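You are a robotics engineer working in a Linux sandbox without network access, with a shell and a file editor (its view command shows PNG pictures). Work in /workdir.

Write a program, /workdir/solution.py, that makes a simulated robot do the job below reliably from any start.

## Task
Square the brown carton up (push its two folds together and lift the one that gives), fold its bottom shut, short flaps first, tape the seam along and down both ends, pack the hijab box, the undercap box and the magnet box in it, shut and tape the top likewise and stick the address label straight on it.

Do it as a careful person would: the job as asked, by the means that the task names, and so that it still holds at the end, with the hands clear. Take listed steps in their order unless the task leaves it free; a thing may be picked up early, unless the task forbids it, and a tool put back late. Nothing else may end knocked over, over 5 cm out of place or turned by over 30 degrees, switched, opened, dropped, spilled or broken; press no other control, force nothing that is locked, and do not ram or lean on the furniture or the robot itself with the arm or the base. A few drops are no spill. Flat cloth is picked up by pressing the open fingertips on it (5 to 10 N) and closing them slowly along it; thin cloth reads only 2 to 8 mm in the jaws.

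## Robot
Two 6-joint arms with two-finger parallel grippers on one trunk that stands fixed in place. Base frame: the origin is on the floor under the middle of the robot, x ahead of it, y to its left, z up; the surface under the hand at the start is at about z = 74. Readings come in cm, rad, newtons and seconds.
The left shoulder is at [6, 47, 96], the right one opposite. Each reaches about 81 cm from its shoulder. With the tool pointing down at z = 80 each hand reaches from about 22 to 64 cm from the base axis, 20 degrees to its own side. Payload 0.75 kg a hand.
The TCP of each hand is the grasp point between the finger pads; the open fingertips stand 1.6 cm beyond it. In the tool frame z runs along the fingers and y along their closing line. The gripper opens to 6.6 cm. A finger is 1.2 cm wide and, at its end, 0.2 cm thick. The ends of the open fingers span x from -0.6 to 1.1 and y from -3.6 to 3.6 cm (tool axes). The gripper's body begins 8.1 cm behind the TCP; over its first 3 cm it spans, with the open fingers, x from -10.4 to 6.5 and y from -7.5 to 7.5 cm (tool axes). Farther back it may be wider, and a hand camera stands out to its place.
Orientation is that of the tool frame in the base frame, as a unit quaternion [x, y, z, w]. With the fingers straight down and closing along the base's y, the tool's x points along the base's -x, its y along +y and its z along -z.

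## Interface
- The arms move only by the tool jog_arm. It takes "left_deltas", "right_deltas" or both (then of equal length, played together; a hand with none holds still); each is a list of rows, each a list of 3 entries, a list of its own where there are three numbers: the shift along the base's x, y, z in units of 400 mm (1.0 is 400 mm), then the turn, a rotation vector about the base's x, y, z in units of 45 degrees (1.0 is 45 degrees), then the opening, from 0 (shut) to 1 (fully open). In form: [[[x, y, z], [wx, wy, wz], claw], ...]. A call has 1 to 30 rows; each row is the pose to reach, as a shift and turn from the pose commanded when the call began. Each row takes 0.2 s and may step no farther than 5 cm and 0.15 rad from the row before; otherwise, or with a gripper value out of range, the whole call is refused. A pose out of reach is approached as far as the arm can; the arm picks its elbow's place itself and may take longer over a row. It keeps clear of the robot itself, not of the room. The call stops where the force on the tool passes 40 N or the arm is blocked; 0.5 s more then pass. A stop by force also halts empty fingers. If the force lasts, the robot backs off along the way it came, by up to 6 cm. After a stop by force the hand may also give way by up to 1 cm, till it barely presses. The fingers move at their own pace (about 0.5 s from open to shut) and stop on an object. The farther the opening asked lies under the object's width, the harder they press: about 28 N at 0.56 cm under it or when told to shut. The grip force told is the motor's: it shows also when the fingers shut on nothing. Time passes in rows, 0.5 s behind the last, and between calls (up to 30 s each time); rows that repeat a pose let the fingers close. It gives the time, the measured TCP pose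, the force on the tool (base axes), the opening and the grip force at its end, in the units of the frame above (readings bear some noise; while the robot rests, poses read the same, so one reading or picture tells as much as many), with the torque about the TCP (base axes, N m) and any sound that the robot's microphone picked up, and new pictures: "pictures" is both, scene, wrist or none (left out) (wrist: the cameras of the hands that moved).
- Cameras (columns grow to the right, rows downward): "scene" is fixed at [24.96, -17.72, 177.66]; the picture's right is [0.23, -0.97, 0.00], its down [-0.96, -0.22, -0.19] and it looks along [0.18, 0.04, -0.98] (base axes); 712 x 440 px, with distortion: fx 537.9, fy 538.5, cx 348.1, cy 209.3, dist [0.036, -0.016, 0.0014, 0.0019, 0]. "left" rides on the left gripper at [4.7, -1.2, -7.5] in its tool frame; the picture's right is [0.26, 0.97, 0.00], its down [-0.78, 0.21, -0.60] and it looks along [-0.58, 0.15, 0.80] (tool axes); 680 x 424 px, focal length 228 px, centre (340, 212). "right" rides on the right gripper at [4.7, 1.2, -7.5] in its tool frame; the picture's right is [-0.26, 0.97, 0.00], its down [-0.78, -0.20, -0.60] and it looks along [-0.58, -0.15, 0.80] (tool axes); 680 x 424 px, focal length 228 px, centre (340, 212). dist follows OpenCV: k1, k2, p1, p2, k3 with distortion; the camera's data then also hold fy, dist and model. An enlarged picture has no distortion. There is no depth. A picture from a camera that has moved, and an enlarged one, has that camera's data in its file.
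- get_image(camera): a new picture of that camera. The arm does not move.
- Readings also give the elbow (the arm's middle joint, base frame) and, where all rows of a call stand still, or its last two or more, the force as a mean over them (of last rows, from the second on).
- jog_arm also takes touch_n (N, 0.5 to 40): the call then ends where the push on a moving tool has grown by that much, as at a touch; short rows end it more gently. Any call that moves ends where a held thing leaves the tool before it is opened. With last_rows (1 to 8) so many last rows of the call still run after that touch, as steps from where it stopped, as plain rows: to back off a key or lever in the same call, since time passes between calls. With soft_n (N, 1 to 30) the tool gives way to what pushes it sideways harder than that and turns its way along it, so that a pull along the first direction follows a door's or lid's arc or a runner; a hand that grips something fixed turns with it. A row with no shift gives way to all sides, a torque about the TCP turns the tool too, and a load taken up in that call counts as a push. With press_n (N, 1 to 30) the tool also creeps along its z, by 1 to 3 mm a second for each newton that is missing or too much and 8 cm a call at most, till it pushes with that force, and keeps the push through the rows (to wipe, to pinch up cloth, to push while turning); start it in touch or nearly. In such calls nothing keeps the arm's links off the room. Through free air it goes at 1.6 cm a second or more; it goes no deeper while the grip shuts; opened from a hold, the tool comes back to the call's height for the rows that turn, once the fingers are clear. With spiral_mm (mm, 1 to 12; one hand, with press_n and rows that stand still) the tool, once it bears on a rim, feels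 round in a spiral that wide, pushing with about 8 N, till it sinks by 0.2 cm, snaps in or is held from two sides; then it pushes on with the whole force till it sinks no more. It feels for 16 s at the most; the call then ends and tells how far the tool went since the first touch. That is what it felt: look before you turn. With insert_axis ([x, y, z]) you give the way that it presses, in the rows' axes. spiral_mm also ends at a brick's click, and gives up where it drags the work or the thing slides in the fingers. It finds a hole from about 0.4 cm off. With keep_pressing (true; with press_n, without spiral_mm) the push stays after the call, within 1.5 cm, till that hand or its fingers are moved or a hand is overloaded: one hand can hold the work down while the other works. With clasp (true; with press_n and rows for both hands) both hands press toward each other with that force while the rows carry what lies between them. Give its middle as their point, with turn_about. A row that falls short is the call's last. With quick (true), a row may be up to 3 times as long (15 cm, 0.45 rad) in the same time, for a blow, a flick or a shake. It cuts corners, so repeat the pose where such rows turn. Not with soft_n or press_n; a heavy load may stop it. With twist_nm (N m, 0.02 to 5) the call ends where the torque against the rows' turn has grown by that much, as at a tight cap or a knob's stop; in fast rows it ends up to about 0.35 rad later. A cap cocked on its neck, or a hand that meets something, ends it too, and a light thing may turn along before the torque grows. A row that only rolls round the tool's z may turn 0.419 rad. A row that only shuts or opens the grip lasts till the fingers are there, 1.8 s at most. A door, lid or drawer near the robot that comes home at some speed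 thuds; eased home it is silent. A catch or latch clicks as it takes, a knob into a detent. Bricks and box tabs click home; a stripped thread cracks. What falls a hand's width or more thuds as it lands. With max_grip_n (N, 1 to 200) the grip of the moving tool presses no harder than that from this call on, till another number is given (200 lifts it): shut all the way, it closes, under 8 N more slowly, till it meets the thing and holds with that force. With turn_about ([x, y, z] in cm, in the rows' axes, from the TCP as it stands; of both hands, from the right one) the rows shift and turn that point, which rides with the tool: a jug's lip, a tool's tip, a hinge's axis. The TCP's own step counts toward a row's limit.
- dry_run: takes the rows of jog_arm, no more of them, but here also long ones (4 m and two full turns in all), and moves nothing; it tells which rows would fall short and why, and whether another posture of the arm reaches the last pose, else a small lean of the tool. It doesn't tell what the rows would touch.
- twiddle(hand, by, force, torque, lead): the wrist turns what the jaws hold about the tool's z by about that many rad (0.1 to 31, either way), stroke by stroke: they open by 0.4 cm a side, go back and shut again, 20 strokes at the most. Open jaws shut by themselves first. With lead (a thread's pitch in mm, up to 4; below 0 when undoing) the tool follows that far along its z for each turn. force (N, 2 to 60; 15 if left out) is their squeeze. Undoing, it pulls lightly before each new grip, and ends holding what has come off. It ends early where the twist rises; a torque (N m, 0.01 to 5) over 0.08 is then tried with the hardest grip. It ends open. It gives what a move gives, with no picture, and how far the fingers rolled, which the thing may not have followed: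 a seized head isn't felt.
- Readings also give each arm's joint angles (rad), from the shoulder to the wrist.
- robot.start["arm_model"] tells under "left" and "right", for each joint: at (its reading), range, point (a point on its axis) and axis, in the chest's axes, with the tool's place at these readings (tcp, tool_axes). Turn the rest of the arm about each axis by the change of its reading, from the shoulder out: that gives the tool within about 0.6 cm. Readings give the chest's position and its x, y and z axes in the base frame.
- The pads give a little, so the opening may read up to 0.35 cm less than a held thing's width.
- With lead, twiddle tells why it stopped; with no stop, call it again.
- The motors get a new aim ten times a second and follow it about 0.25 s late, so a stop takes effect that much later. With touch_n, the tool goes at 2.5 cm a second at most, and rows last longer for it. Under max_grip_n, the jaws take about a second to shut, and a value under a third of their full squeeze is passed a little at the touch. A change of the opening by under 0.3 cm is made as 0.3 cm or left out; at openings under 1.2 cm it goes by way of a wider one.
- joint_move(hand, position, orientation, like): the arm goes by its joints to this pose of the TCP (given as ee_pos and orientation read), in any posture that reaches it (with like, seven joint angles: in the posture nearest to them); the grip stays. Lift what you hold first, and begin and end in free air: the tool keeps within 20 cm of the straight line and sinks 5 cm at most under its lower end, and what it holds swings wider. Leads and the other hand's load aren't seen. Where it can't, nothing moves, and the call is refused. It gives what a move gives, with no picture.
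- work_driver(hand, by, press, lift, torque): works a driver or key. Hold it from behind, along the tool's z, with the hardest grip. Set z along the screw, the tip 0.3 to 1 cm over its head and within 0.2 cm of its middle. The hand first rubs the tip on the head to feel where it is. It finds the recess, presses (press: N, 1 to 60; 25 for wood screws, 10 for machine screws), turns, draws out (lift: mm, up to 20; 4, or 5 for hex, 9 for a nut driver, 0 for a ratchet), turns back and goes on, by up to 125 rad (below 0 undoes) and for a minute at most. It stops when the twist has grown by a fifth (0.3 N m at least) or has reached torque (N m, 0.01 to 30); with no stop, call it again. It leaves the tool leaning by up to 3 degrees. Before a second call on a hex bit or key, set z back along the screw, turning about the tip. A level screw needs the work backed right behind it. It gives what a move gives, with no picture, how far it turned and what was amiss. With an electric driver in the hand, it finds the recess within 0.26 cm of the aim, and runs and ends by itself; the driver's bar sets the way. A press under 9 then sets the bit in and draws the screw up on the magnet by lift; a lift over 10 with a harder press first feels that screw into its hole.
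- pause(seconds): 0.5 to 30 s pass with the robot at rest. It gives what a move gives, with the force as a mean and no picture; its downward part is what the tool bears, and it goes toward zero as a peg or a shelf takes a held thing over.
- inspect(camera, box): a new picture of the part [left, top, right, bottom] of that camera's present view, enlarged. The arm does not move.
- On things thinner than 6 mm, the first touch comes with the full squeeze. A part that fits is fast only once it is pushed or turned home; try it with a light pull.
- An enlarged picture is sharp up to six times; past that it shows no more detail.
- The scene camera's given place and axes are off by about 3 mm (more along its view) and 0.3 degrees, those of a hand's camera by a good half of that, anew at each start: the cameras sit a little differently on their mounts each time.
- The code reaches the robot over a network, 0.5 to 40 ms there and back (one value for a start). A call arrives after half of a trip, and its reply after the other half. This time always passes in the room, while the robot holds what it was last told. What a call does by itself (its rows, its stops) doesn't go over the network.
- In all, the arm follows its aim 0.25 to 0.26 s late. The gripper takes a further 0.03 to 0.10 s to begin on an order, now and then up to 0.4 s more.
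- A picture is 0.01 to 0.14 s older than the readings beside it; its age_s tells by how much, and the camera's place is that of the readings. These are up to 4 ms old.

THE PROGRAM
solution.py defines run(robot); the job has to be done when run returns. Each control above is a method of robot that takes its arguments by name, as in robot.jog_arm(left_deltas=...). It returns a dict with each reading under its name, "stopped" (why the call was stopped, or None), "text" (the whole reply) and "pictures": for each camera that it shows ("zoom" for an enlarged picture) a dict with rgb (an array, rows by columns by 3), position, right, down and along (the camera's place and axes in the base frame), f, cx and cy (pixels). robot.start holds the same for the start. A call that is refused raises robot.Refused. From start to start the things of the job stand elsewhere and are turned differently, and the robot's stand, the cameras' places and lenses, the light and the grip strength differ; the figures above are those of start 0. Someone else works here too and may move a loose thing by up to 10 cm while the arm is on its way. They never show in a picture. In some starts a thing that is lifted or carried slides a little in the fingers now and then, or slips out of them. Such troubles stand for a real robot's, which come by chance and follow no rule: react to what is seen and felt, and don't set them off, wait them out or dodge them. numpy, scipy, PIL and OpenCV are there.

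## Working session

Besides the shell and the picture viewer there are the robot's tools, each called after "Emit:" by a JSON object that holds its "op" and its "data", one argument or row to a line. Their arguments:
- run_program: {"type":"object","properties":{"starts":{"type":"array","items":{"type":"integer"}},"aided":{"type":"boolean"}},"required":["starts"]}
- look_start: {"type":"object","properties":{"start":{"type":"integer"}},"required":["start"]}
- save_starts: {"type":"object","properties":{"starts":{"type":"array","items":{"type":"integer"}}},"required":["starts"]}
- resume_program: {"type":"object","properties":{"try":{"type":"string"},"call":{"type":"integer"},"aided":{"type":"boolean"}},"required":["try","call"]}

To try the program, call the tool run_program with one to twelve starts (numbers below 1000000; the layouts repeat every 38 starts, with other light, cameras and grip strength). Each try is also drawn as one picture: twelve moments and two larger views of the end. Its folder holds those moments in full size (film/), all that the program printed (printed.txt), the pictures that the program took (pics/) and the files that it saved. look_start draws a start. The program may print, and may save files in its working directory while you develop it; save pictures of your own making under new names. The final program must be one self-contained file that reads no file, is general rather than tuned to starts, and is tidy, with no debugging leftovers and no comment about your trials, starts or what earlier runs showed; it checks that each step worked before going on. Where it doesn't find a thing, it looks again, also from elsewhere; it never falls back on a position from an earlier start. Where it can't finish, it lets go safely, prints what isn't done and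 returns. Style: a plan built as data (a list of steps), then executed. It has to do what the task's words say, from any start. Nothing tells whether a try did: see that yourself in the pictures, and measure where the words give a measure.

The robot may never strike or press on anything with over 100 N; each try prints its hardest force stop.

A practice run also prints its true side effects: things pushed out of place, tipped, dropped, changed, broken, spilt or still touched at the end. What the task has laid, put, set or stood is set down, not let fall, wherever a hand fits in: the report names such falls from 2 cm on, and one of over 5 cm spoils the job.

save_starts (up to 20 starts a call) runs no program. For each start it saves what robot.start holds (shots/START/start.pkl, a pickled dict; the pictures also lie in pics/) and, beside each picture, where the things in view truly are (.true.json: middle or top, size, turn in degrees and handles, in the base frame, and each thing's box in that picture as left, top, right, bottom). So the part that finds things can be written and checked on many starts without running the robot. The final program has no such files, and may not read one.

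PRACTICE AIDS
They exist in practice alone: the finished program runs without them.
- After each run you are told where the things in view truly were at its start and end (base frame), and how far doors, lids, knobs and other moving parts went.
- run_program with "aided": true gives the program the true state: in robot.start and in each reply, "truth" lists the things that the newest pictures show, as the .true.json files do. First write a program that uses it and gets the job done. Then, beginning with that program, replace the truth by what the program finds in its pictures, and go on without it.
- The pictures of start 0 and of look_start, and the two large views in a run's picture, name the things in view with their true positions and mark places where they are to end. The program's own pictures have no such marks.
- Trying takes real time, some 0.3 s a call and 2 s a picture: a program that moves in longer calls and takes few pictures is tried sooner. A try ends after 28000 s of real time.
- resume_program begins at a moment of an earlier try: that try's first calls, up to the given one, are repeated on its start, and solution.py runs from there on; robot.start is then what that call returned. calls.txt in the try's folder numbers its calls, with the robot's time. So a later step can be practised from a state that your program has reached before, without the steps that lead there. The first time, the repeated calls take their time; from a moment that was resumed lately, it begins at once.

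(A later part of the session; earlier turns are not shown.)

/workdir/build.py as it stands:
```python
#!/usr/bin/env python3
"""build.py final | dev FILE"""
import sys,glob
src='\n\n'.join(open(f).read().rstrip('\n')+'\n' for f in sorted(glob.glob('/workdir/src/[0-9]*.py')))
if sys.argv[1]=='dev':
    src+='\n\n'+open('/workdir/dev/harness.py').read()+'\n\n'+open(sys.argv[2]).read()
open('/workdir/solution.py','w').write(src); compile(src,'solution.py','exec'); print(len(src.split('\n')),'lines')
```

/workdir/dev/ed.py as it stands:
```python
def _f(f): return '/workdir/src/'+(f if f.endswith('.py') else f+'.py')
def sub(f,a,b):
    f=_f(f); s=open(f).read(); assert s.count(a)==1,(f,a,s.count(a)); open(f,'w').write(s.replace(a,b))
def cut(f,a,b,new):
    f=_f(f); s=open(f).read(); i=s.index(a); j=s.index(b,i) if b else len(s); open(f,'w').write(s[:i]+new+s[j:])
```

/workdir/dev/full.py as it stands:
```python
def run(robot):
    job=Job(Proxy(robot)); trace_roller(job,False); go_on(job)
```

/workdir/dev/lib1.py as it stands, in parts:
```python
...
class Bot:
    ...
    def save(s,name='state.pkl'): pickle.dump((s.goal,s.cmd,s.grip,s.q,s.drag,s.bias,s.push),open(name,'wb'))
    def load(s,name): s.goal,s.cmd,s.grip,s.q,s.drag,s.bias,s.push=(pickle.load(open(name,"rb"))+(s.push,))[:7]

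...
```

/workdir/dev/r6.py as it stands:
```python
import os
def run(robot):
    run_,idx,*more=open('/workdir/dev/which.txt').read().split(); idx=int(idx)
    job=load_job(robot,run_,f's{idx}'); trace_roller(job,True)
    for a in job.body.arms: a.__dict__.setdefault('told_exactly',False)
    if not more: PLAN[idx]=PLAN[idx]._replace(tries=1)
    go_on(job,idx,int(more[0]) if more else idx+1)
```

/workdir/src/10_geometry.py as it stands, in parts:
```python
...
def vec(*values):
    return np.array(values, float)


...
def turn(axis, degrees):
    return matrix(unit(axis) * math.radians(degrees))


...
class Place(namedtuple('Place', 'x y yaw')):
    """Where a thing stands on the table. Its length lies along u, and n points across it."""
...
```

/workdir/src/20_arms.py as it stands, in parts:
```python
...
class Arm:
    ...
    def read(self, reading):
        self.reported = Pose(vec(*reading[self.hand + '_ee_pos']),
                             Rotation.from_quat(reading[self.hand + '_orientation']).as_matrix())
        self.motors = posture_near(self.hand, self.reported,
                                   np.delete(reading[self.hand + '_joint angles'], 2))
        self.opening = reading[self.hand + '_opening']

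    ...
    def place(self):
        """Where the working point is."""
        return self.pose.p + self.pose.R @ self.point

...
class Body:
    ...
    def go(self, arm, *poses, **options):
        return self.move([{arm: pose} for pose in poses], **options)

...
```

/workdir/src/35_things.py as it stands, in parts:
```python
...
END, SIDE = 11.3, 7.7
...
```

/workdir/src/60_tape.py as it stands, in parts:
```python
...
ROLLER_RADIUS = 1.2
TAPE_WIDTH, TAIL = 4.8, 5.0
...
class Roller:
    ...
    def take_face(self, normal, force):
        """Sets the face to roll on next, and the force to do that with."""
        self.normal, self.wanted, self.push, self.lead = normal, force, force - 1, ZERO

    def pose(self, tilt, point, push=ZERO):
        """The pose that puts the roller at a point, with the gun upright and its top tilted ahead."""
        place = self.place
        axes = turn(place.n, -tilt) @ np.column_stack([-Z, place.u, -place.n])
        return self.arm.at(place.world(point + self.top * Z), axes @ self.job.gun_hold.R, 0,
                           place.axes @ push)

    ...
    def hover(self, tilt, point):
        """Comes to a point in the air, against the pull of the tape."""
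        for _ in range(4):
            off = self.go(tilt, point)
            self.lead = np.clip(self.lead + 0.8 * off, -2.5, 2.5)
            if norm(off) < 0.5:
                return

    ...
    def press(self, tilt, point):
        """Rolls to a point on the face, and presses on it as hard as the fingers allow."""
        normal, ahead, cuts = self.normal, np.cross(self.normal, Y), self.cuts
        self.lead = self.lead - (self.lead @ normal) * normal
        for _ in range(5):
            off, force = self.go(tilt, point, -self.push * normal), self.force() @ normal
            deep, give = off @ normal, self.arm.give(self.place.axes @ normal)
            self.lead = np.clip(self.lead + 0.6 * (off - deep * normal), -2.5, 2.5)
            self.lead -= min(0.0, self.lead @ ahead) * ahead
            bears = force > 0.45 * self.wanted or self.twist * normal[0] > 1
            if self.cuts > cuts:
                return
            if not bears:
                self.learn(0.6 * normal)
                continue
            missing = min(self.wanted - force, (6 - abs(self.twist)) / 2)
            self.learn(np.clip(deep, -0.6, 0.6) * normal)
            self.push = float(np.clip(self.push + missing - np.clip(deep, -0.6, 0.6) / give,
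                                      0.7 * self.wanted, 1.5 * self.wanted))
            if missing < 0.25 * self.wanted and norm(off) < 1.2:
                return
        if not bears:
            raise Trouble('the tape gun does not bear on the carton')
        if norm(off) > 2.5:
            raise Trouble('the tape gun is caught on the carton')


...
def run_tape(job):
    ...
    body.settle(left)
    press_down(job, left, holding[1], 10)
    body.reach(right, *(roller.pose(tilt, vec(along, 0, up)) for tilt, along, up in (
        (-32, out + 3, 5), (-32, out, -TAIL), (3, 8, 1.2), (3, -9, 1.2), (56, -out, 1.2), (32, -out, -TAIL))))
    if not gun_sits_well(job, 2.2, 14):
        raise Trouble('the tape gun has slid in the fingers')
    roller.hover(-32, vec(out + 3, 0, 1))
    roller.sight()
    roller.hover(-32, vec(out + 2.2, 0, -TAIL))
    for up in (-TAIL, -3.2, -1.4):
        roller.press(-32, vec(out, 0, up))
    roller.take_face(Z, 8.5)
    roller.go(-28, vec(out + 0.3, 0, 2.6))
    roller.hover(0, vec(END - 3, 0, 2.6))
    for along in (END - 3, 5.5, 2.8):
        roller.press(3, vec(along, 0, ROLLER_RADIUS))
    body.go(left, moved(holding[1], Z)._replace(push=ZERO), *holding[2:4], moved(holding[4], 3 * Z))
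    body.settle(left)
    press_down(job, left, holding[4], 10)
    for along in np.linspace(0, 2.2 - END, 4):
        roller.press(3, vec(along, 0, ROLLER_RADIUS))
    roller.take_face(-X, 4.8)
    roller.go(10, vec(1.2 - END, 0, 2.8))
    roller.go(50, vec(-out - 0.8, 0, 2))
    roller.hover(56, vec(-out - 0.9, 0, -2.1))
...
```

```bash
cd /workdir; for r in 135 136 137 138; do d=$(ls -d runs/${r}_*|head -1); echo $d; ./lg $r 200 | grep "^   go" | awk '$4=="0" && ($5=="1.2]")' | cut -c7-170 | sed 's/ pt \[[^]]*\]//; s/heard: //; s/pry 0//'; done 2>&1 | head -70
```

```text
runs/135_start1
242 [8.3 0 1.2] 3 7.5 at [8.7 0.2 2.6] lead [-0.6 -0.2 0] F [0.2 0.9 9.7]  TRUE ([7.6 2.6 1.2] 5 6) 
244 [8.3 0 1.2] 3 8.6 at [8.5 -0.5 2.1] lead [-0.8 -0.3 0] F [0.4 0.4 8]  TRUE ([7.4 2.5 1.2] 5 7) 
246 [5.5 0 1.2] 3 11.3 at [6.5 -0.2 1.3] lead [-0.9 -0.1 0] F [1.5 0.5 6.8]  TRUE ([5.8 1.6 1.1] 8 2) 
248 [2.8 0 1.2] 3 12.8 at [3.1 -0 1.2] lead [-1.6 0.1 0] F [1.1 2.1 7.8]  TRUE ([2.4 1.4 1] 7 0) rip
254 [0 0 1.2] 3 12.8 at [-0.1 -0.1 1.2] lead [-1.8 0.1 0] F [1.2 1.1 6.5]  TRUE ([-0.8 1.1 1.1] 7 0) rip
256 [-3 0 1.2] 3 12.8 at [-3.1 0 1.2] lead [-1.7 0.1 0] F [1.3 0.7 7.2]  TRUE ([-3.8 1 1.1] 6 -1) rip
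258 [-6.1 0 1.2] 3 12.8 at [-6.1 0.1 1.2] lead [-1.7 0.1 0] F [1.1 1.3 6.9]  TRUE ([-6.7 0.9 1.1] 6 -1) rip
260 [-9.1 0 1.2] 3 12.8 at [-9.2 0 1.2] lead [-1.6 0 0] F [0.8 1.6 7.8]  TRUE ([-9.5 0.6 1] 6 -2) rip
runs/136_start7
runs/137_start7
runs/138_start7
281 [8.3 0 1.2] 3 7.5 at [8.9 -0.4 2.7] lead [-0.3 -0.3 0] F [-0.6 -5.3 19.2] pry 3 TRUE ([7.8 -0.8 1.2] 3 0) 
283 [8.3 0 1.2] 3 5.9 at [9 -0.2 2.1] lead [-0.6 -0.1 0] F [-0.2 -4.5 18.2] pry 3 TRUE ([7.8 -0.8 1.1] 3 -1) 
285 [5.5 0 1.2] 3 5.9 at [6.1 -0.6 1.5] lead [-1.1 0.1 0] F [0.2 -2.3 11.2] pry 3 TRUE ([4.9 -0.9 1.2] 4 -1) rip
287 [2.8 0 1.2] 3 5.9 at [3.2 -0 1.1] lead [-1.4 0.4 0] F [0.4 -0.6 8.5] pry 2 TRUE ([2.5 -0.8 1.2] 5 -3) rip
293 [0 0 1.2] 3 5.9 at [0.3 -0.1 1.2] lead [-1.6 0.4 0] F [0.6 -1.1 7.4]  TRUE ([0.1 -0.7 1.3] 7 -3) rip
295 [-3 0 1.2] 3 7.1 at [-2.8 -0 1.2] lead [-1.8 0.5 0] F [0.8 -1.1 8.2]  TRUE ([-2.9 -0.8 1.2] 8 -4) rip
297 [-6.1 0 1.2] 3 7.3 at [-6.1 0 1.2] lead [-2 0.5 0] F [1 -0.8 6]  TRUE ([-6 -0.6 1.2] 8 -4) rip
299 [-6.1 0 1.2] 3 9.8 at [-6.1 -0 1.2] lead [-2 0.5 0] F [0.9 -0.5 7.4]  TRUE ([-6.1 -0.8 1.3] 7 -4) 
301 [-9.1 0 1.2] 3 10.9 at [-8.8 -0.1 1.2] lead [-1.9 0.5 0] F [1.3 0.3 5.1]  TRUE ([-8.6 -0.8 1.2] 8 -4) rip
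303 [-9.1 0 1.2] 3 12.8 at [-8.8 -0.1 1.2] lead [-2.1 0.6 0] F [1.3 -0.1 7.5]  TRUE ([-8.7 -0.8 1.2] 8 -5) 
```

```bash
cd /workdir; ls runs/144*/pics/*.png | wc -l; sed -n '294,301p' runs/144*/calls.txt; ls runs/144*/pics/*.png | sed 's#.*/##' | tr '\n' ' '
```

```text
54
294 505.0 s get_image
295 508.9 s jog_arm
296 509.6 s jog_arm
297 510.6 s jog_arm
298 511.7 s jog_arm
299 512.8 s jog_arm
300 512.8 s get_image
301 514.0 s jog_arm
261_zoom.png 262_zoom.png 268_scene.png 279_zoom.png 282_scene.png 287_right.png 293_right.png 297_scene.png 304_right.png 306_scene.png 307_zoom.png 309_scene.png 311_scene.png 313_scene.png 315_scene.png 317_scene.png 319_scene.png 321_scene.png 323_scene.png 325_scene.png 327_scene.png 329_scene.png 331_scene.png 333_scene.png 335_scene.png 341_scene.png 343_scene.png 345_scene.png 347_scene.png 349_scene.png 351_scene.png 353_scene.png 355_scene.png 357_scene.png 359_scene.png 361_scene.png 363_scene.png 365_scene.png 367_scene.png 369_scene.png 371_scene.png 373_scene.png 375_scene.png 377_scene.png 379_scene.png 381_scene.png 383_scene.png 385_scene.png 387_scene.png 389_scene.png 391_scene.png 397_right.png 407_zoom.png 408_zoom.png 
```

```bash
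cd /workdir; python - <<'E'
from PIL import Image
import glob
d=glob.glob('runs/144*')[0]
ims=[Image.open(f'{d}/pics/{n}_scene.png').crop((260,130,560,400)).resize((600,540),Image.LANCZOS) for n in (325,335,341)]
W=Image.new('RGB',(1800,540))
for i,m in enumerate(ims): W.paste(m,(600*i,0))
W.save('v/a.png')
E
```

```text
(no output)
```

View /workdir/v/a.png

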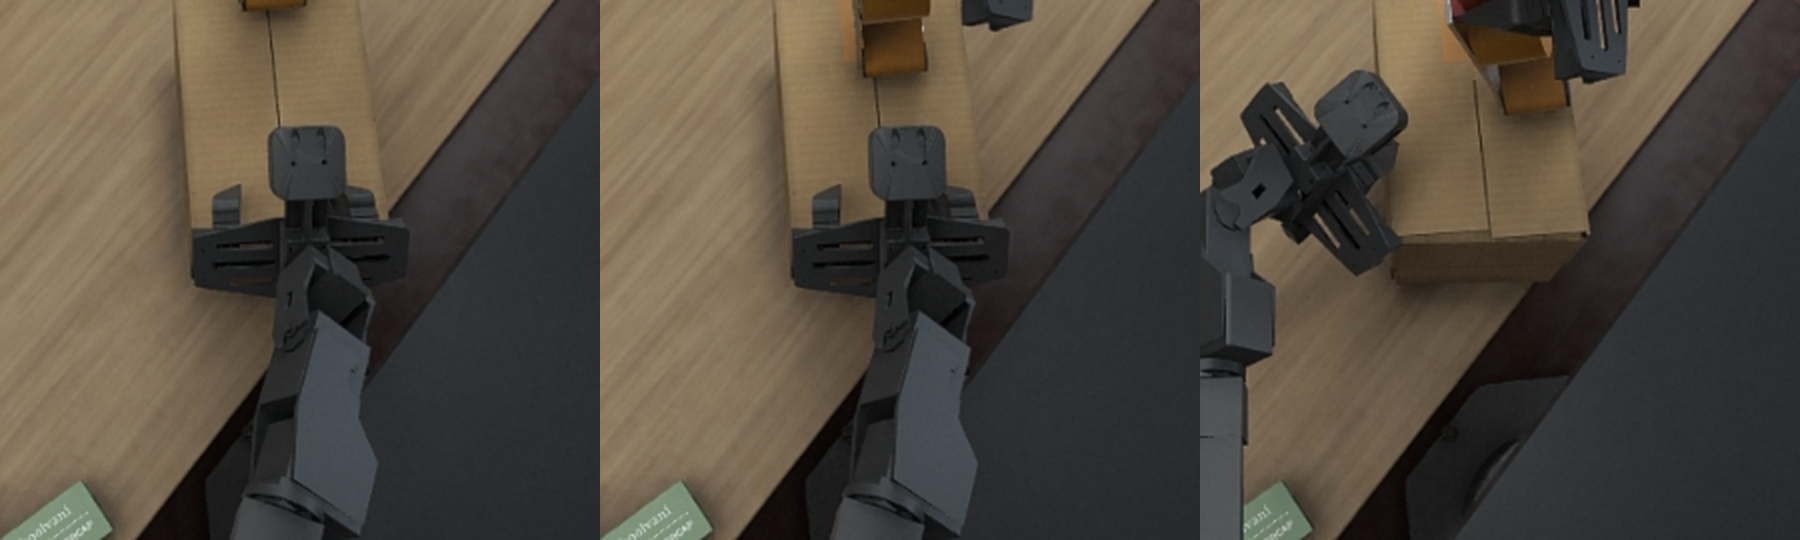

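```bash
cd /workdir/dev; python - <<'E'
from ed import *
sub('60_tape','''        axes = turn(place.n, -tilt) @ np.column_stack([-Z, place.u, -place.n])
''','''        axes = turn(place.u, 2) @ turn(place.n, -tilt) @ np.column_stack([-Z, place.u, -place.n])
''')
sub('60_tape','''        """Rolls to a point on the face, and presses on it as hard as the fingers allow."""
''','''        """Rolls to a point on the face, and presses on it as hard as the fingers allow.

        The roller is steered toward the near side only: the other way, the gun would fold between the fingers.
        """
''')
sub('60_tape','''            self.lead = np.clip(self.lead + 0.6 * (off - deep * normal), -2.5, 2.5)
''','''            self.lead = np.clip(self.lead + 0.6 * (off - deep * normal), -2.5, (2.5, self.lead[1], 2.5))
''')
sub('60_tape','''    roller.hover(-32, vec(out + 2.2, 0, -TAIL))
    for up in (-TAIL, -3.2, -1.4):
        roller.press(-32, vec(out, 0, up))
    roller.take_face(Z, 8.5)
    roller.go(-28, vec(out + 0.3, 0, 2.6))
    roller.hover(0, vec(END - 3, 0, 2.6))
    for along in (END - 3, 5.5, 2.8):
        roller.press(3, vec(along, 0, ROLLER_RADIUS))
''','''    roller.hover(-32, vec(out + 2.2, 0, -TAIL))
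    for up in (-TAIL, -3.2, -1.4):
        roller.press(-32, vec(out, 0, up))
    roller.take_face(Z, 7.5)
    roller.go(-28, vec(out + 0.3, 0.3, 2.6))
    roller.hover(0, vec(END - 3, 0.6, 2.6))
    for along, across in ((END - 3, 0.6), (5.5, 0.3), (2.8, 0.1)):
        roller.press(3, vec(along, across, ROLLER_RADIUS))
''')
sub('60_tape','''        roller.press(3, vec(along, 0, ROLLER_RADIUS))
    roller.take_face(-X, 4.8)''','''        roller.press(3, vec(along, along / 30, ROLLER_RADIUS))
    roller.take_face(-X, 4.8)''')
E
python - <<'E'
exec(open('/workdir/dev/load.py').read())
P=Place(0,0,0); a=(turn(P.u,2)@np.column_stack([-Z,P.u,-P.n]))[:,0]; print(math.degrees(math.asin(a@P.n)))
E
cd ..; python build.py dev dev/r6.py
```

```text
2.0
2888 lines
```

Emit:
{"op": "resume_program", "data": {
  "try": "139_start7",
  "call": 222,
  "aided": true
}}

```text
start 7: the program ran to its end; ended at 570 s after 124 calls; force stops 0; side effects: none; picture: runs/145_start7/film.png
truly, at the start (base frame, cm): brown carton middle [36.4, -12.8, 74.2], turned -75.0 degrees; hijab box middle [46.8, 6.5, 75.9], turned 2.0 degrees; brown carton inside top [32.1, -13.9, 81.8], turned -75.0 degrees; undercap box middle [31.0, 15.3, 75.7], turned -136.0 degrees; magnet box middle [43.4, 21.4, 75.3], turned -15.0 degrees; address label middle [58.7, 20.7, 81.5], turned -55.0 degrees; brown carton back wall middle [40.2, -27.3, 75.1], turned to 178.0 degrees (shut 90.0, open 0.0); brown carton left wall middle [35.5, -9.4, 74.8], turned to 2.0 degrees (shut 90.0, open 0.0); brown carton front bottom flap middle [27.8, -15.0, 74.2], turned to 0.0 degrees (shut 90.0, open 0.0); brown carton front top flap middle [45.0, -10.5, 74.2], turned to 0.0 degrees (shut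 90.0, open 0.0); brown carton back bottom flap middle [31.6, -29.5, 75.1], turned to 0.0 degrees (shut 90.0, open 0.0); brown carton left bottom flap middle [27.3, -11.5, 74.8], turned to 0.0 degrees (shut 90.0, open 0.0); brown carton back top flap middle [48.8, -25.0, 75.1], turned to 0.0 degrees (shut 90.0, open 0.0); brown carton left top flap middle [43.7, -7.2, 74.8], turned to 0.0 degrees (shut 90.0, open 0.0); rung bracket middle [32.5, 35.5, 76.1], turned -94.0 degrees; rung bracket middle [38.3, 35.5, 76.1], turned -90.0 degrees
truly, at the end (base frame, cm): brown carton middle [32.0, -21.3, 86.6], turned -45.0 degrees; hijab box middle [42.5, 29.1, 75.9], turned 16.0 degrees; brown carton inside top [37.4, -15.9, 91.1], turned -45.0 degrees; undercap box middle [30.7, 22.9, 75.7], turned -105.0 degrees; magnet box middle [47.8, 21.9, 75.3], turned -14.0 degrees; address label middle [58.7, 20.7, 81.5], turned -55.0 degrees; brown carton right bottom flap middle [43.0, -21.3, 91.3], turned to 90.0 degrees (shut 90.0, open 0.0); brown carton right wall middle [45.5, -24.1, 86.6], turned to 87.5 degrees (shut 90.0, open 0.0); brown carton left bottom flap middle [32.4, -11.0, 91.2], turned to 91.9 degrees (shut 90.0, open 0.0); brown carton left wall middle [29.8, -8.2, 86.6], turned to 87.5 degrees (shut 90.0, open 0.0); brown carton back bottom flap middle [40.6, -13.7, 91.7], turned to 90.3 degrees (shut 90.0, open 0.0); brown carton front bottom flap middle [34.7, -18.6, 91.7], turned to 90.3 degrees (shut 90.0, open 0.0); brown carton right top flap middle [45.5, -24.1, 78.2], turned to 0.0 degrees (shut 90.0, open 0.0); brown carton left top flap middle [29.8, -8.2, 78.2], turned to -0.0 degrees (shut 90.0, open 0.0); brown carton back wall middle [43.4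, -11.0, 86.6], turned to 92.5 degrees (shut 90.0, open 0.0); red tape gun middle [50.3, -49.8, 76.9], turned 8.0 degrees
truly, parts that move: brown carton back wall turns from 90 (shut) to 0 (open) degrees: 178 at the start, 91.1 to 178 on the way, 92.5 at the end; brown carton left wall turns from 90 (shut) to 0 (open) degrees: 2 at the start, 2 to 88.9 on the way, 87.5 at the end; brown carton front bottom flap turns from 90 (shut) to 0 (open) degrees: 0 at the start, 0 to 90.4 on the way, 90.3 at the end; brown carton front top flap turns from 90 (shut) to 0 (open) degrees: 0 at the start, 0 to 0.8 on the way, 0.8 at the end; brown carton back bottom flap turns from 90 (shut) to 0 (open) degrees: 0 at the start, 0 to 90.4 on the way, 90.3 at the end; brown carton left bottom flap turns from 90 (shut) to 0 (open) degrees: 0 at the start, 0 to 92 on the way, 91.9 at the end; brown carton back top flap turns from 90 (shut) to 0 (open) degrees: 0 at the start, 0 to 1.7 on the way, 0.4 at the end; brown carton left top flap turns from 90 (shut) to 0 (open) degrees: 0 at the start, 0 to 0 on the way, -0 at the end
```

```bash
cd /workdir; ./lg 145 200 | grep -v "^   go" | cut -c1-150 | tail -n +9; ./gl 145 0 999; ls runs/145*/pics | grep zoom.png
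```

```text
   gun hold True [0.2 0 0.2] 2 2.19
   gun_sits_well True TRUE droop 1 centre [0.5 0.3 3.1] handle [-8.8 -1.8 3]
   confirm [0.3 0.2 0] 0 0.4 0.4
   gun hold True [0.2 0 0.1] 1.7 2.19
   gun_sits_well True TRUE droop 1 centre [0.2 0 2.8] handle [-9.1 -1.9 2.6]
   sight score 0.78 [-0.8 -0.3 0] 0.7
   sight was [15.4 0.4 1.1] now [15.4 0.1 1.1] TRUE ([15.4 0.2 0.7] -32 3)
   !! call 323  heard: snap
   gun hold True [-0 0 0.1] 0.2 2.19
   gun_sits_well True TRUE droop 0 centre [0.7 0.2 3.1] handle [-8.6 -1.8 3]
   grip 10.1 2.19
   grip 0.1 5.9
   stand ([37.3 -16.2 -47.2] (90 90 90 90 0)) TRUE [37.3 -16 -45] {fbf: 90 rbf: 90 rw: 88 bbf: 90 lbf: 92 ftf: 1 lw: 88} (86.6 90)
   tape [###################### ######################]
   tape [########## ########..]
   tape [########## ##########]
>> 7 see that the tape gun is back call 346 t=570
265 [15.5 0 1] -32 0 at [15.4 0.4 1.1] F [0.3 1.2 1.3]  TRUE ([15.4 0.2 0.7] -32 3) 
268 [14.7 0 -5] -32 0 at [14.8 -0.1 -5] F [0.5 0.9 1.3]  TRUE ([14.8 0.1 -5.5] -31 4) 
270 [12.5 0 -5] -32 3.5 at [12.7 0.2 -5] F [4.7 0.2 3.4] pry 2 TRUE ([12.9 0.1 -5.7] -30 4) 
272 [12.5 0 -3.2] -32 3.6 at [12.4 0.2 -3.1] F [4 0.9 2.8] pry 4 TRUE ([12.8 0.4 -3.8] -28 4) rip
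274 [12.5 0 -1.4] -32 3.9 at [12.5 0.1 -1.1] F [5.1 1.4 2.8] pry 6 TRUE ([12.7 0.4 -1.8] -26 5) 
276 [12.8 0.3 2.6] -28 0 at [12.3 0.4 2.7] F [0.3 1 1.8] pry 5 TRUE ([12.7 0.6 1.8] -22 3) rip
278 [8.3 0.6 2.6] 0 0 at [7.4 0.2 2.4] F [0 2.8 -3.4]  TRUE ([8.1 0.1 1.7] 3 1) 
280 [8.3 0.6 2.6] 0 0 at [9.8 0.3 2.2] F [0.1 1.1 -0.5]  TRUE ([10.5 0.1 1.5] 2 1) 
282 [8.3 0.6 2.6] 0 0 at [8.6 0.5 2.6] F [-0.1 1 -2.1]  TRUE ([9.4 0.5 1.8] 3 1) 
284 [8.3 0.6 1.2] 3 6.5 at [9 0.7 1.9] F [0.2 0.1 7.1]  TRUE ([9.7 0.5 1.2] 7 2) rip
286 [5.5 0.3 1.2] 3 9.7 at [7.2 -0.5 1.2] F [0.8 -1.2 9.8]  TRUE ([8 -0.4 1.1] 9 1) rip
288 [5.5 0.3 1.2] 3 7.4 at [5.8 -0.3 1.2] F [0.8 -0.7 7.2]  TRUE ([6.5 -0.4 1.2] 8 1) 
290 [2.8 0.1 1.2] 3 7.7 at [3.1 -0.3 1.2] F [0.9 -0.6 7.7]  TRUE ([3.9 -0.5 1.2] 9 0) rip
296 [0 0 1.2] 3 7.4 at [0 -0.4 1.2] F [0.9 0.2 6]  TRUE ([1 -0.5 1.2] 9 0) rip
298 [-3 -0.1 1.2] 3 8.8 at [-3 -0.1 1.2] F [1 0.1 5.7]  TRUE ([-2.1 -0.4 1.2] 8 0) rip
300 [-6.1 -0.2 1.2] 3 10.5 at [-5.8 -0.4 1.2] F [1.3 0.1 5.3]  TRUE ([-4.8 -0.4 1.1] 9 0) rip
302 [-6.1 -0.2 1.2] 3 11.2 at [-5.8 -0.2 1.2] F [1.2 0.3 6.8]  TRUE ([-4.6 -0.5 1.1] 10 -1) 
304 [-9.1 -0.3 1.2] 3 11.2 at [-8.9 -0.5 1.2] F [1.5 0.1 4.7]  TRUE ([-7.7 -0.7 1.1] 9 -1) rip
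306 [-9.1 -0.3 1.2] 3 11.2 at [-8.9 -0.5 1.2] F [1.4 -0.3 5.7]  TRUE ([-7.9 -0.6 1.2] 9 -1) 
308 [-10.1 0 2.8] 10 0 at [-8.5 -0.3 2.5] F [0.1 0.6 2]  TRUE ([-7.4 -0.7 2.5] 15 -1) 
310 [-13.3 0 2] 50 0 at [-11.8 0.3 3.3] F [-0.6 1.2 1.8]  TRUE ([-11 -0.2 3.8] 55 -1) 
312 [-13.4 0 -2.1] 56 0 at [-11.9 0.5 0.5] F [-1 -0.5 4.1]  TRUE ([-11.1 0.3 1] 63 1) rip
314 [-13.4 0 -2.1] 56 0 at [-13.3 0 -2.5] F [-0.9 0.7 2.4]  TRUE ([-12.4 -0.8 -1.8] 62 -1) 
316 [-12.5 0 -2.1] 56 3.8 at [-12.8 0.7 -3.5] F [-5.1 0.6 3] pry -6 TRUE ([-12.3 -0.5 -3.2] 55 -2) rip
318 [-12.5 0 -2.1] 56 3.9 at [-12.3 0.3 -2] F [-6.7 1.7 2.3] pry -8 TRUE ([-12.4 -0.7 -1.6] 52 -2) rip
320 [-12.5 0 -3.3] 54 3.4 at [-12.2 0 -2.5] F [-7.1 -0.1 4.7] pry -8 TRUE ([-12.4 -0.8 -2] 51 -2) 
322 [-12.5 0 -4.2] 46 3.4 at [-12.7 -0.1 -4.3] F [-8 -0.8 6.5] pry -8 TRUE ([-12.2 -0.8 -3.7] 43 -1) rip
324 [-12.5 0 -4.8] 39 3.4 at [-12.8 0 -4.4] F [-9.2 -2.5 10.5] pry -8 TRUE ([-12.5 -0.7 -3.9] 36 0) snap
326 [-15 0 -4.8] 39 0 at [-13 -0.6 -5.6] F [-0.4 1.1 2.2] pry -8 TRUE ([-12.8 -1.3 -5.2] 36 -4) 
261_zoom.png
262_zoom.png
279_zoom.png
307_zoom.png
383_zoom.png
384_zoom.png
```

```bash
cd /workdir; rm -rf src_bak8; cp -r src src_bak8; python build.py dev dev/full.py
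```

```text
2883 lines
```

Emit:
{"op": "run_program", "data": {
  "starts": [0,2,4,5,6,9],
  "aided": true
}}

```text
start 0: the program ran to its end; ended at 1749 s after 933 calls; force stops 1, the hardest at 47 N; side effects: rack bracket0 tipped; rack bracket0 was pushed out of place; picture: runs/146_start0/film.png
truly, at the start (base frame, cm): brown carton middle [46.4, -24.6, 74.2], turned -86.0 degrees; hijab box middle [48.5, -4.2, 75.9], turned 1.0 degrees; brown carton inside top [41.9, -24.9, 81.8], turned -86.0 degrees; undercap box middle [34.2, 6.2, 75.7], turned -29.0 degrees; magnet box middle [33.9, 18.7, 75.3], turned 44.0 degrees; address label middle [56.4, 12.7, 81.5], turned -126.0 degrees; brown carton back bottom flap middle [38.6, -40.2, 75.1], turned to 0.0 degrees (shut 90.0, open 0.0); brown carton back wall middle [47.5, -39.6, 75.1], turned to 178.0 degrees (shut 90.0, open 0.0); brown carton front bottom flap middle [37.5, -25.2, 74.2], turned to 0.0 degrees (shut 90.0, open 0.0); brown carton left bottom flap middle [37.7, -21.7, 74.8], turned to 0.0 degrees (shut 90.0, open 0.0); brown carton back top flap middle [56.3, -38.9, 75.1], turned to 0.0 degrees (shut 90.0, open 0.0); brown carton left wall middle [46.1, -21.1, 74.8], turned to 2.0 degrees (shut 90.0, open 0.0); rung bracket middle [32.5, 25.5, 76.1], turned -94.0 degrees; rung bracket middle [38.3, 25.5, 76.1], turned -90.0 degrees; brown carton front top flap middle [55.3, -24.0, 74.2], turned to 0.0 degrees (shut 90.0, open 0.0); brown carton left top flap middle [54.6, -20.5, 74.8], turned to 0.0 degrees (shut 90.0, open 0.0)
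truly, at the end (base frame, cm): brown carton middle [42.6, -10.2, 79.2], turned -46.0 degrees; address label middle [39.3, -14.3, 84.5], turned -136.0 degrees; rung bracket middle [33.4, 26.2, 75.3], turned -91.0 degrees; rung bracket middle [38.3, 25.5, 76.1], turned -89.0 degrees; rung middle [46.5, 35.5, 75.9], turned 0.0 degrees; rung middle [46.5, 40.3, 75.9], turned 0.0 degrees; rung middle [46.5, 30.7, 75.9], turned 0.0 degrees; rung bracket middle [44.5, 26.0, 76.1], turned -84.0 degrees; rung rest middle [46.5, 35.5, 75.0], turned -90.0 degrees; rung bracket middle [50.0, 26.2, 76.1], turned -94.0 degrees; red tape gun middle [50.4, -58.6, 76.9], turned 19.0 degrees; rung bracket middle [55.9, 25.8, 76.1], turned -92.0 degrees
truly, parts that move: brown carton back bottom flap turns from 90 (shut) to 0 (open) degrees: 0 at the start, -1.5 to 90.4 on the way, 90 at the end; brown carton back wall turns from 90 (shut) to 0 (open) degrees: 178 at the start, 45 to 178 on the way, 92.1 at the end; brown carton front bottom flap turns from 90 (shut) to 0 (open) degrees: 0 at the start, -1.5 to 90.4 on the way, 90 at the end; brown carton left bottom flap turns from 90 (shut) to 0 (open) degrees: 0 at the start, 0 to 153.2 on the way, 89.7 at the end; brown carton back top flap turns from 90 (shut) to 0 (open) degrees: 0 at the start, -74.5 to 90.3 on the way, 89.8 at the end; brown carton left wall turns from 90 (shut) to 0 (open) degrees: 2 at the start, 2 to 135 on the way, 87.9 at the end; brown carton front top flap turns from 90 (shut) to 0 (open) degrees: 0 at the start, -73.4 to 90.3 on the way, 90.1 at the end; brown carton left top flap turns from 90 (shut) to 0 (open) degrees: 0 at the start, 0 to 151 on the way, 90.4 at the end
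Trying to tape the bottom: the tape gun has slid in the fingers.
Trying to tape the bottom: the tape gun has slid in the fingers.
Trying to pack the hijab box: the hijab box does not come up.
Trying to fold the short top flaps: the arm stopped (stopped in row 12 (left hand): the force on the tool passed its limit at 47 N (the readings are from after the stop); the commanded pose is now the measured one).
Trying to fold the long top flaps: the long flaps do not fold down.
Trying to fold the long top flaps: the hands do not get hold of the carton.
Trying to tape the top: the tape does not cover the seam and both ends.
ALL DONE

start 2: the program ran to its end; ended at 1274 s after 687 calls; force stops 0; side effects: none; picture: runs/146_start2/film.png
truly, at the start (base frame, cm): brown carton middle [36.6, -14.4, 74.2], turned -84.0 degrees; hijab box middle [52.5, 5.6, 75.9], turned 5.0 degrees; brown carton inside top [32.1, -14.9, 81.8], turned -84.0 degrees; undercap box middle [34.7, 27.3, 75.7], turned 76.0 degrees; magnet box middle [38.0, 14.2, 75.3], turned 115.0 degrees; address label middle [53.0, 20.3, 81.5], turned -111.0 degrees; brown carton left wall middle [36.2, -10.9, 74.8], turned to 2.0 degrees (shut 90.0, open 0.0); brown carton left bottom flap middle [27.8, -11.8, 74.8], turned to 0.0 degrees (shut 90.0, open 0.0); brown carton front bottom flap middle [27.7, -15.3, 74.2], turned to 0.0 degrees (shut 90.0, open 0.0); brown carton left top flap middle [44.7, -10.0, 74.8], turned to 0.0 degrees (shut 90.0, open 0.0); brown carton front top flap middle [45.4, -13.5, 74.2], turned to 0.0 degrees (shut 90.0, open 0.0); brown carton back wall middle [38.1, -29.3, 75.1], turned to 178.0 degrees (shut 90.0, open 0.0); brown carton back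 bottom flap middle [29.3, -30.2, 75.1], turned to 0.0 degrees (shut 90.0, open 0.0); brown carton back top flap middle [47.0, -28.4, 75.1], turned to 0.0 degrees (shut 90.0, open 0.0); label feeder middle [55.4, 19.3, 77.7], turned -111.0 degrees; rung bracket middle [32.5, 35.5, 76.1], turned -94.0 degrees
truly, at the end (base frame, cm): brown carton middle [42.0, -10.2, 79.2], turned -47.0 degrees; address label middle [38.9, -14.2, 84.5], turned -136.0 degrees; rung bracket middle [32.5, 35.5, 76.1], turned -94.0 degrees; rung bracket middle [38.3, 35.5, 76.1], turned -90.0 degrees; rung bracket middle [44.1, 35.5, 76.1], turned -86.0 degrees; rung middle [46.5, 40.7, 75.9], turned 0.0 degrees; rung middle [46.5, 45.5, 75.9], turned 0.0 degrees; rung bracket middle [49.9, 35.5, 76.1], turned -94.0 degrees; rung rest middle [46.5, 45.5, 75.0], turned -90.0 degrees; red tape gun middle [51.3, -49.4, 76.9], turned 10.0 degrees; rung middle [46.5, 50.3, 75.9], turned 0.0 degrees; brown carton right top flap middle [41.7, -21.2, 83.9], turned to 89.8 degrees (shut 90.0, open 0.0); brown carton back top flap middle [34.1, -18.6, 84.3], turned to 90.1 degrees (shut 90.0, open 0.0); brown carton back wall middle [31.3, -21.3, 79.2], turned to 92.5 degrees (shut 90.0, open 0.0); rung bracket middle [55.7, 35.5, 76.1], turned -90.0 degrees; brown carton right wall middle [44.4, -23.9, 79.2], turned to 87.5 degrees (shut 90.0, open 0.0)
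truly, parts that move: brown carton left wall turns from 90 (shut) to 0 (open) degrees: 2 at the start, 2 to 135 on the way, 87.5 at the end; brown carton left bottom flap turns from 90 (shut) to 0 (open) degrees: 0 at the start, 0 to 154.3 on the way, 89.7 at the end; brown carton front bottom flap turns from 90 (shut) to 0 (open) degrees: 0 at the start, -1.5 to 90.5 on the way, 90 at the end; brown carton left top flap turns from 90 (shut) to 0 (open) degrees: 0 at the start, 0 to 150.7 on the way, 91 at the end; brown carton front top flap turns from 90 (shut) to 0 (open) degrees: 0 at the start, -74.2 to 90.3 on the way, 90.1 at the end; brown carton back wall turns from 90 (shut) to 0 (open) degrees: 178 at the start, 45 to 178 on the way, 92.5 at the end; brown carton back bottom flap turns from 90 (shut) to 0 (open) degrees: 0 at the start, -1.5 to 90.5 on the way, 90 at the end; brown carton back top flap turns from 90 (shut) to 0 (open) degrees: 0 at the start, -71.6 to 90.3 on the way, 90.1 at the end
Trying to square the carton up: the arm stopped (stopped in row 4 (right hand): the arm was blocked (hand on something outside); the commanded pose is now the measured one).
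Trying to pack the hijab box: the hijab box is no longer where it was.
ALL DONE

start 4: the program ran to its end; ended at 1370 s after 708 calls; force stops 0; side effects: none; picture: runs/146_start4/film.png
truly, at the start (base frame, cm): brown carton middle [46.0, -6.6, 74.2], turned -78.0 degrees; hijab box middle [39.3, 20.2, 75.9], turned -77.0 degrees; brown carton inside top [41.6, -7.6, 81.8], turned -78.0 degrees; undercap box middle [55.9, 15.4, 75.7], turned -165.0 degrees; magnet box middle [43.9, 33.8, 75.3], turned 28.0 degrees; address label middle [54.8, 30.6, 81.5], turned -94.0 degrees; brown carton left bottom flap middle [36.9, -5.0, 74.8], turned to 0.0 degrees (shut 90.0, open 0.0); brown carton front bottom flap middle [37.3, -8.5, 74.2], turned to 0.0 degrees (shut 90.0, open 0.0); brown carton left wall middle [45.2, -3.2, 74.8], turned to 2.0 degrees (shut 90.0, open 0.0); brown carton back bottom flap middle [40.4, -23.2, 75.1], turned to 0.0 degrees (shut 90.0, open 0.0); brown carton back wall middle [49.1, -21.3, 75.1], turned to 178.0 degrees (shut 90.0, open 0.0); brown carton left top flap middle [53.5, -1.4, 74.8], turned to 0.0 degrees (shut 90.0, open 0.0); brown carton front top flap middle [54.7, -4.8, 74.2], turned to 0.0 degrees (shut 90.0, open 0.0); rung bracket middle [32.5, 40.5, 76.1], turned -94.0 degrees; rung bracket middle [38.3, 40.5, 76.1], turned -90.0 degrees; brown carton back top flap middle [57.8, -19.4, 75.1], turned to 0.0 degrees (shut 90.0, open 0.0)
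truly, at the end (base frame, cm): brown carton middle [42.4, -10.4, 79.2], turned -47.0 degrees; address label middle [39.1, -14.3, 84.5], turned -137.0 degrees; rung bracket middle [32.5, 40.5, 76.1], turned -94.0 degrees; rung bracket middle [38.3, 40.5, 76.1], turned -90.0 degrees; rung bracket middle [44.1, 40.5, 76.1], turned -86.0 degrees; rung middle [46.5, 45.7, 75.9], turned 0.0 degrees; rung bracket middle [49.9, 40.5, 76.1], turned -94.0 degrees; rung middle [46.5, 50.5, 75.9], turned 0.0 degrees; brown carton right top flap middle [42.0, -21.3, 83.9], turned to 89.8 degrees (shut 90.0, open 0.0); rung rest middle [46.5, 50.5, 75.0], turned -90.0 degrees; brown carton back top flap middle [34.5, -18.7, 84.3], turned to 90.0 degrees (shut 90.0, open 0.0); red tape gun middle [53.1, -42.1, 76.9], turned 21.0 degrees; rung middle [46.5, 55.3, 75.9], turned 0.0 degrees; brown carton back wall middle [31.7, -21.4, 79.2], turned to 92.3 degrees (shut 90.0, open 0.0); brown carton right wall middle [44.8, -24.0, 79.2], turned to 87.7 degrees (shut 90.0, open 0.0); rung bracket middle [55.7, 40.5, 76.1], turned -90.0 degrees
truly, parts that move: brown carton left bottom flap turns from 90 (shut) to 0 (open) degrees: 0 at the start, 0 to 149.4 on the way, 89.7 at the end; brown carton front bottom flap turns from 90 (shut) to 0 (open) degrees: 0 at the start, -1.5 to 90.4 on the way, 89.9 at the end; brown carton left wall turns from 90 (shut) to 0 (open) degrees: 2 at the start, 2 to 135 on the way, 87.7 at the end; brown carton back bottom flap turns from 90 (shut) to 0 (open) degrees: 0 at the start, -1.5 to 90.4 on the way, 90 at the end; brown carton back wall turns from 90 (shut) to 0 (open) degrees: 178 at the start, 45 to 178 on the way, 92.3 at the end; brown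 carton left top flap turns from 90 (shut) to 0 (open) degrees: 0 at the start, 0 to 149.2 on the way, 90.2 at the end; brown carton front top flap turns from 90 (shut) to 0 (open) degrees: 0 at the start, -82.3 to 90.3 on the way, 90.1 at the end; brown carton back top flap turns from 90 (shut) to 0 (open) degrees: 0 at the start, -72.5 to 90.3 on the way, 90 at the end
Trying to fold the long top flaps: the long flaps do not fold down.
Trying to fold the long top flaps: the hands do not get hold of the carton.
ALL DONE

start 5: the program ran to its end; ended at 439 s after 209 calls; force stops 0; side effects: none; picture: runs/146_start5/film.png
truly, at the start (base frame, cm): hijab box middle [34.0, 11.6, 75.9], turned -94.0 degrees; brown carton inside top [51.8, -10.2, 81.8], turned -141.0 degrees; undercap box middle [34.0, 25.9, 75.7], turned -97.0 degrees; magnet box middle [54.8, 19.0, 75.3], turned 121.0 degrees; address label middle [66.2, 14.8, 81.5], turned -83.0 degrees; brown carton back wall middle [43.1, -23.1, 75.1], turned to 178.0 degrees (shut 90.0, open 0.0); brown carton back bottom flap middle [37.4, -16.2, 75.1], turned to 0.0 degrees (shut 90.0, open 0.0); brown carton right bottom flap middle [35.0, -18.7, 74.4], turned to -0.0 degrees (shut 90.0, open 0.0); brown carton back top flap middle [48.7, -30.0, 75.1], turned to 0.0 degrees (shut 90.0, open 0.0); brown carton front bottom flap middle [49.0, -6.7, 74.2], turned to 0.0 degrees (shut 90.0, open 0.0); rung bracket middle [37.5, 35.5, 76.1], turned -94.0 degrees; brown carton left wall middle [57.4, -11.4, 74.8], turned to 2.0 degrees (shut 90.0, open 0.0); brown carton left bottom flap middle [52.0, -4.8, 74.8], turned to 0.0 degrees (shut 90.0, open 0.0); rung bracket middle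 [43.3, 35.5, 76.1], turned -90.0 degrees; brown carton front top flap middle [60.3, -20.5, 74.2], turned to 0.0 degrees (shut 90.0, open 0.0); brown carton left top flap middle [62.8, -18.0, 74.8], turned to 0.0 degrees (shut 90.0, open 0.0)
truly, at the end (base frame, cm): brown carton middle [39.9, -9.8, 86.6], turned -23.0 degrees; hijab box middle [56.7, 29.2, 75.9], turned 162.0 degrees; brown carton inside top [42.9, -2.7, 91.1], turned -23.0 degrees; undercap box middle [34.0, 25.9, 75.7], turned -97.0 degrees; magnet box middle [54.8, 19.0, 75.3], turned 121.0 degrees; address label middle [66.2, 14.8, 81.5], turned -83.0 degrees; rung bracket middle [37.5, 35.5, 76.1], turned -94.0 degrees; rung bracket middle [43.3, 35.5, 76.1], turned -90.0 degrees; rung bracket middle [49.1, 35.5, 76.1], turned -86.0 degrees; rung middle [51.5, 40.7, 75.9], turned 0.0 degrees; rung middle [51.5, 45.5, 75.9], turned 0.0 degrees; brown carton left wall middle [32.9, 1.5, 86.6], turned to 87.4 degrees (shut 90.0, open 0.0); brown carton left bottom flap middle [36.4, -0.1, 91.1], turned to 94.1 degrees (shut 90.0, open 0.0); brown carton back bottom flap middle [45.4, 1.5, 94.3], turned to 47.1 degrees (shut 90.0, open 0.0); rung bracket middle [54.9, 35.5, 76.1], turned -94.0 degrees; rung rest middle [51.5, 45.5, 75.0], turned -90.0 degrees
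truly, parts that move: brown carton back wall turns from 90 (shut) to 0 (open) degrees: 178 at the start, 45 to 178 on the way, 92.6 at the end; brown carton back bottom flap turns from 90 (shut) to 0 (open) degrees: 0 at the start, -1.5 to 81.7 on the way, 47.1 at the end; brown carton right bottom flap turns from 90 (shut) to 0 (open) degrees: -0 at the start, -0 to 147.5 on the way, 92.4 at the end; brown carton back top flap turns from 90 (shut) to 0 (open) degrees: 0 at the start, 0 to 7.2 on the way, 1.9 at the end; brown carton front bottom flap turns from 90 (shut) to 0 (open) degrees: 0 at the start, -2.5 to 19.5 on the way, 6.8 at the end; brown carton left wall turns from 90 (shut) to 0 (open) degrees: 2 at the start, 2 to 135 on the way, 87.4 at the end; brown carton left bottom flap turns from 90 (shut) to 0 (open) degrees: 0 at the start, 0 to 154.2 on the way, 94.1 at the end; brown carton front top flap turns from 90 (shut) to 0 (open) degrees: 0 at the start, -1.1 to 1.2 on the way, -0.7 at the end
Trying to fold the long bottom flaps: the long flaps do not fold down.
Trying to fold the long bottom flaps: the right arm cannot reach that.
Trying to fold the long bottom flaps: the right arm cannot reach that.
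Trying to fold the long bottom flaps: the right arm cannot reach that.
UNDONE fold the long bottom flaps

start 6: the program ran to its end; ended at 2048 s after 592 calls; force stops 1, the hardest at 42 N; side effects: swap gun is still touched; picture: runs/146_start6/film.png
truly, at the start (base frame, cm): brown carton middle [44.1, -18.1, 74.2], turned -94.0 degrees; hijab box middle [41.7, 1.1, 75.9], turned 2.0 degrees; brown carton inside top [39.6, -17.8, 81.8], turned -94.0 degrees; undercap box middle [35.1, 8.3, 75.7], turned 3.0 degrees; magnet box middle [36.0, 23.7, 75.3], turned -159.0 degrees; address label middle [51.5, 20.5, 81.5], turned -80.0 degrees; brown carton back wall middle [42.9, -33.1, 75.1], turned to 178.0 degrees (shut 90.0, open 0.0); brown carton back top flap middle [51.8, -33.8, 75.1], turned to 0.0 degrees (shut 90.0, open 0.0); brown carton right wall middle [42.7, -36.6, 74.4], turned to 2.0 degrees (shut 90.0, open 0.0); brown carton back bottom flap middle [34.1, -32.4, 75.1], turned to 0.0 degrees (shut 90.0, open 0.0); brown carton right top flap middle [51.1, -37.2, 74.4], turned to -0.0 degrees (shut 90.0, open 0.0); brown carton front top flap middle [52.9, -18.8, 74.2], turned to 0.0 degrees (shut 90.0, open 0.0); brown carton left wall middle [44.3, -14.6, 74.8], turned to 2.0 degrees (shut 90.0, open 0.0); brown carton left top flap middle [52.8, -15.3, 74.8], turned to 0.0 degrees (shut 90.0, open 0.0); brown carton right bottom flap middle [34.2, -36.0, 74.4], turned to -0.0 degrees (shut 90.0, open 0.0); brown carton front bottom flap middle [35.2, -17.5, 74.2], turned to 0.0 degrees (shut 90.0, open 0.0)
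truly, at the end (base frame, cm): brown carton middle [31.1, -20.6, 86.6], turned -47.0 degrees; hijab box middle [51.2, 7.1, 75.9], turned -28.0 degrees; undercap box middle [30.4, 24.2, 75.7], turned -101.0 degrees; magnet box middle [37.5, 26.1, 75.3], turned 77.0 degrees; address label middle [51.5, 20.5, 81.5], turned -80.0 degrees; brown carton front bottom flap middle [33.4, -18.5, 94.0], turned to 53.2 degrees (shut 90.0, open 0.0); brown carton left bottom flap middle [31.9, -10.3, 91.1], turned to 93.1 degrees (shut 90.0, open 0.0); rung bracket middle [32.5, 30.5, 76.1], turned -94.0 degrees; brown carton left wall middle [29.4, -7.4, 86.6], turned to 87.4 degrees (shut 90.0, open 0.0); rung bracket middle [38.3, 30.5, 76.1], turned -90.0 degrees; rung bracket middle [44.1, 30.5, 76.1], turned -86.0 degrees; brown carton back bottom flap middle [40.6, -12.7, 94.0], turned to 53.0 degrees (shut 90.0, open 0.0); rung middle [46.5, 35.7, 75.9], turned 0.0 degrees; rung middle [46.5, 40.5, 75.9], turned 0.0 degrees; brown carton front top flap middle [31.2, -20.6, 77.8], turned to 0.6 degrees (shut 90.0, open 0.0); brown carton right bottom flap middle [42.1, -21.0, 91.1], turned to 93.4 degrees (shut 90.0, open 0.0)
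truly, parts that move: brown carton back wall turns from 90 (shut) to 0 (open) degrees: 178 at the start, 45 to 178 on the way, 92.6 at the end; brown carton back top flap turns from 90 (shut) to 0 (open) degrees: 0 at the start, 0 to 6.3 on the way, 1 at the end; brown carton right wall turns from 90 (shut) to 0 (open) degrees: 2 at the start, 2 to 135.1 on the way, 87.4 at the end; brown carton back bottom flap turns from 90 (shut) to 0 (open) degrees: 0 at the start, -1.5 to 90.5 on the way, 53 at the end; brown carton right top flap turns from 90 (shut) to 0 (open) degrees: -0 at the start, -0 to -0 on the way, 0 at the end; brown carton front top flap turns from 90 (shut) to 0 (open) degrees: 0 at the start, -2 to 0.6 on the way, 0.6 at the end; brown carton left wall turns from 90 (shut) to 0 (open) degrees: 2 at the start, 2 to 135.1 on the way, 87.4 at the end; brown carton left top flap turns from 90 (shut) to 0 (open) degrees: 0 at the start, 0 to 0 on the way, -0 at the end
Trying to tape the bottom: the tape gun does not come up.
Trying to tape the bottom: the tape gun does not come up.
Trying to tape the bottom: the tape gun does not come up.
Trying to tape the bottom: the tape gun does not come up.
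UNDONE tape the bottom

start 9: the program ran to its end; ended at 684 s after 337 calls; force stops 0; side effects: swap gun on the floor; picture: runs/146_start9/film.png
truly, at the start (base frame, cm): brown carton middle [44.0, -10.5, 74.2], turned -90.0 degrees; hijab box middle [40.2, 25.1, 75.9], turned -7.0 degrees; brown carton inside top [39.5, -10.5, 81.8], turned -90.0 degrees; undercap box middle [36.0, 16.8, 75.7], turned -3.0 degrees; magnet box middle [49.4, 4.8, 75.3], turned -105.0 degrees; address label middle [56.0, 19.0, 81.5], turned -90.0 degrees; brown carton left bottom flap middle [35.5, -7.0, 74.8], turned to 0.0 degrees (shut 90.0, open 0.0); brown carton front bottom flap middle [35.1, -10.5, 74.2], turned to 0.0 degrees (shut 90.0, open 0.0); brown carton left wall middle [44.0, -7.0, 74.8], turned to 2.0 degrees (shut 90.0, open 0.0); brown carton back bottom flap middle [35.1, -25.5, 75.1], turned to 0.0 degrees (shut 90.0, open 0.0); brown carton back wall middle [44.0, -25.5, 75.1], turned to 178.0 degrees (shut 90.0, open 0.0); brown carton left top flap middle [52.5, -7.0, 74.8], turned to 0.0 degrees (shut 90.0, open 0.0); brown carton front top flap middle [52.9, -10.5, 74.2], turned to 0.0 degrees (shut 90.0, open 0.0); brown carton back top flap middle [52.9, -25.5, 75.1], turned to 0.0 degrees (shut 90.0, open 0.0); rung bracket middle [32.5, 35.5, 76.1], turned -94.0 degrees; rung bracket middle [38.3, 35.5, 76.1], turned -90.0 degrees
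truly, at the end (base frame, cm): brown carton middle [31.2, -20.4, 86.6], turned -47.0 degrees; hijab box middle [40.2, 25.1, 75.9], turned -7.0 degrees; brown carton inside top [36.9, -15.2, 91.1], turned -47.0 degrees; undercap box middle [29.3, 28.0, 75.7], turned -89.0 degrees; magnet box middle [53.3, 30.2, 75.3], turned 91.0 degrees; address label middle [56.0, 19.0, 81.5], turned -90.0 degrees; brown carton front bottom flap middle [33.5, -18.3, 94.0], turned to 53.0 degrees (shut 90.0, open 0.0); brown carton right bottom flap middle [42.2, -20.7, 91.3], turned to 89.7 degrees (shut 90.0, open 0.0); rung bracket middle [32.5, 35.5, 76.1], turned -94.0 degrees; rung bracket middle [38.3, 35.5, 76.1], turned -90.0 degrees; brown carton back bottom flap middle [40.7, -12.5, 94.0], turned to 52.9 degrees (shut 90.0, open 0.0); rung bracket middle [44.1, 35.5, 76.1], turned -86.0 degrees; rung middle [46.5, 40.7, 75.9], turned 0.0 degrees; rung middle [46.5, 45.5, 75.9], turned 0.0 degrees; rung middle [46.5, 50.3, 75.9], turned 0.0 degrees; brown carton left bottom flap middle [31.9, -10.1, 91.2], turned to 91.4 degrees (shut 90.0, open 0.0)
truly, parts that move: brown carton left bottom flap turns from 90 (shut) to 0 (open) degrees: 0 at the start, 0 to 151.7 on the way, 91.4 at the end; brown carton front bottom flap turns from 90 (shut) to 0 (open) degrees: 0 at the start, -1.5 to 90.3 on the way, 53 at the end; brown carton left wall turns from 90 (shut) to 0 (open) degrees: 2 at the start, 2 to 135 on the way, 87.4 at the end; brown carton back bottom flap turns from 90 (shut) to 0 (open) degrees: 0 at the start, -1.5 to 90.3 on the way, 52.9 at the end; brown carton back wall turns from 90 (shut) to 0 (open) degrees: 178 at the start, 45 to 178 on the way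, 92.6 at the end; brown carton left top flap turns from 90 (shut) to 0 (open) degrees: 0 at the start, 0 to 0 on the way, -0 at the end; brown carton front top flap turns from 90 (shut) to 0 (open) degrees: 0 at the start, -1.7 to 0.7 on the way, 0.2 at the end; brown carton back top flap turns from 90 (shut) to 0 (open) degrees: 0 at the start, 0 to 3.4 on the way, 1.3 at the end
Trying to tape the bottom: the tape gun is not to be seen.
Trying to tape the bottom: the tape gun is not to be seen.
Trying to tape the bottom: the tape gun is not to be seen.
Trying to tape the bottom: the tape gun is not to be seen.
UNDONE tape the bottom
```

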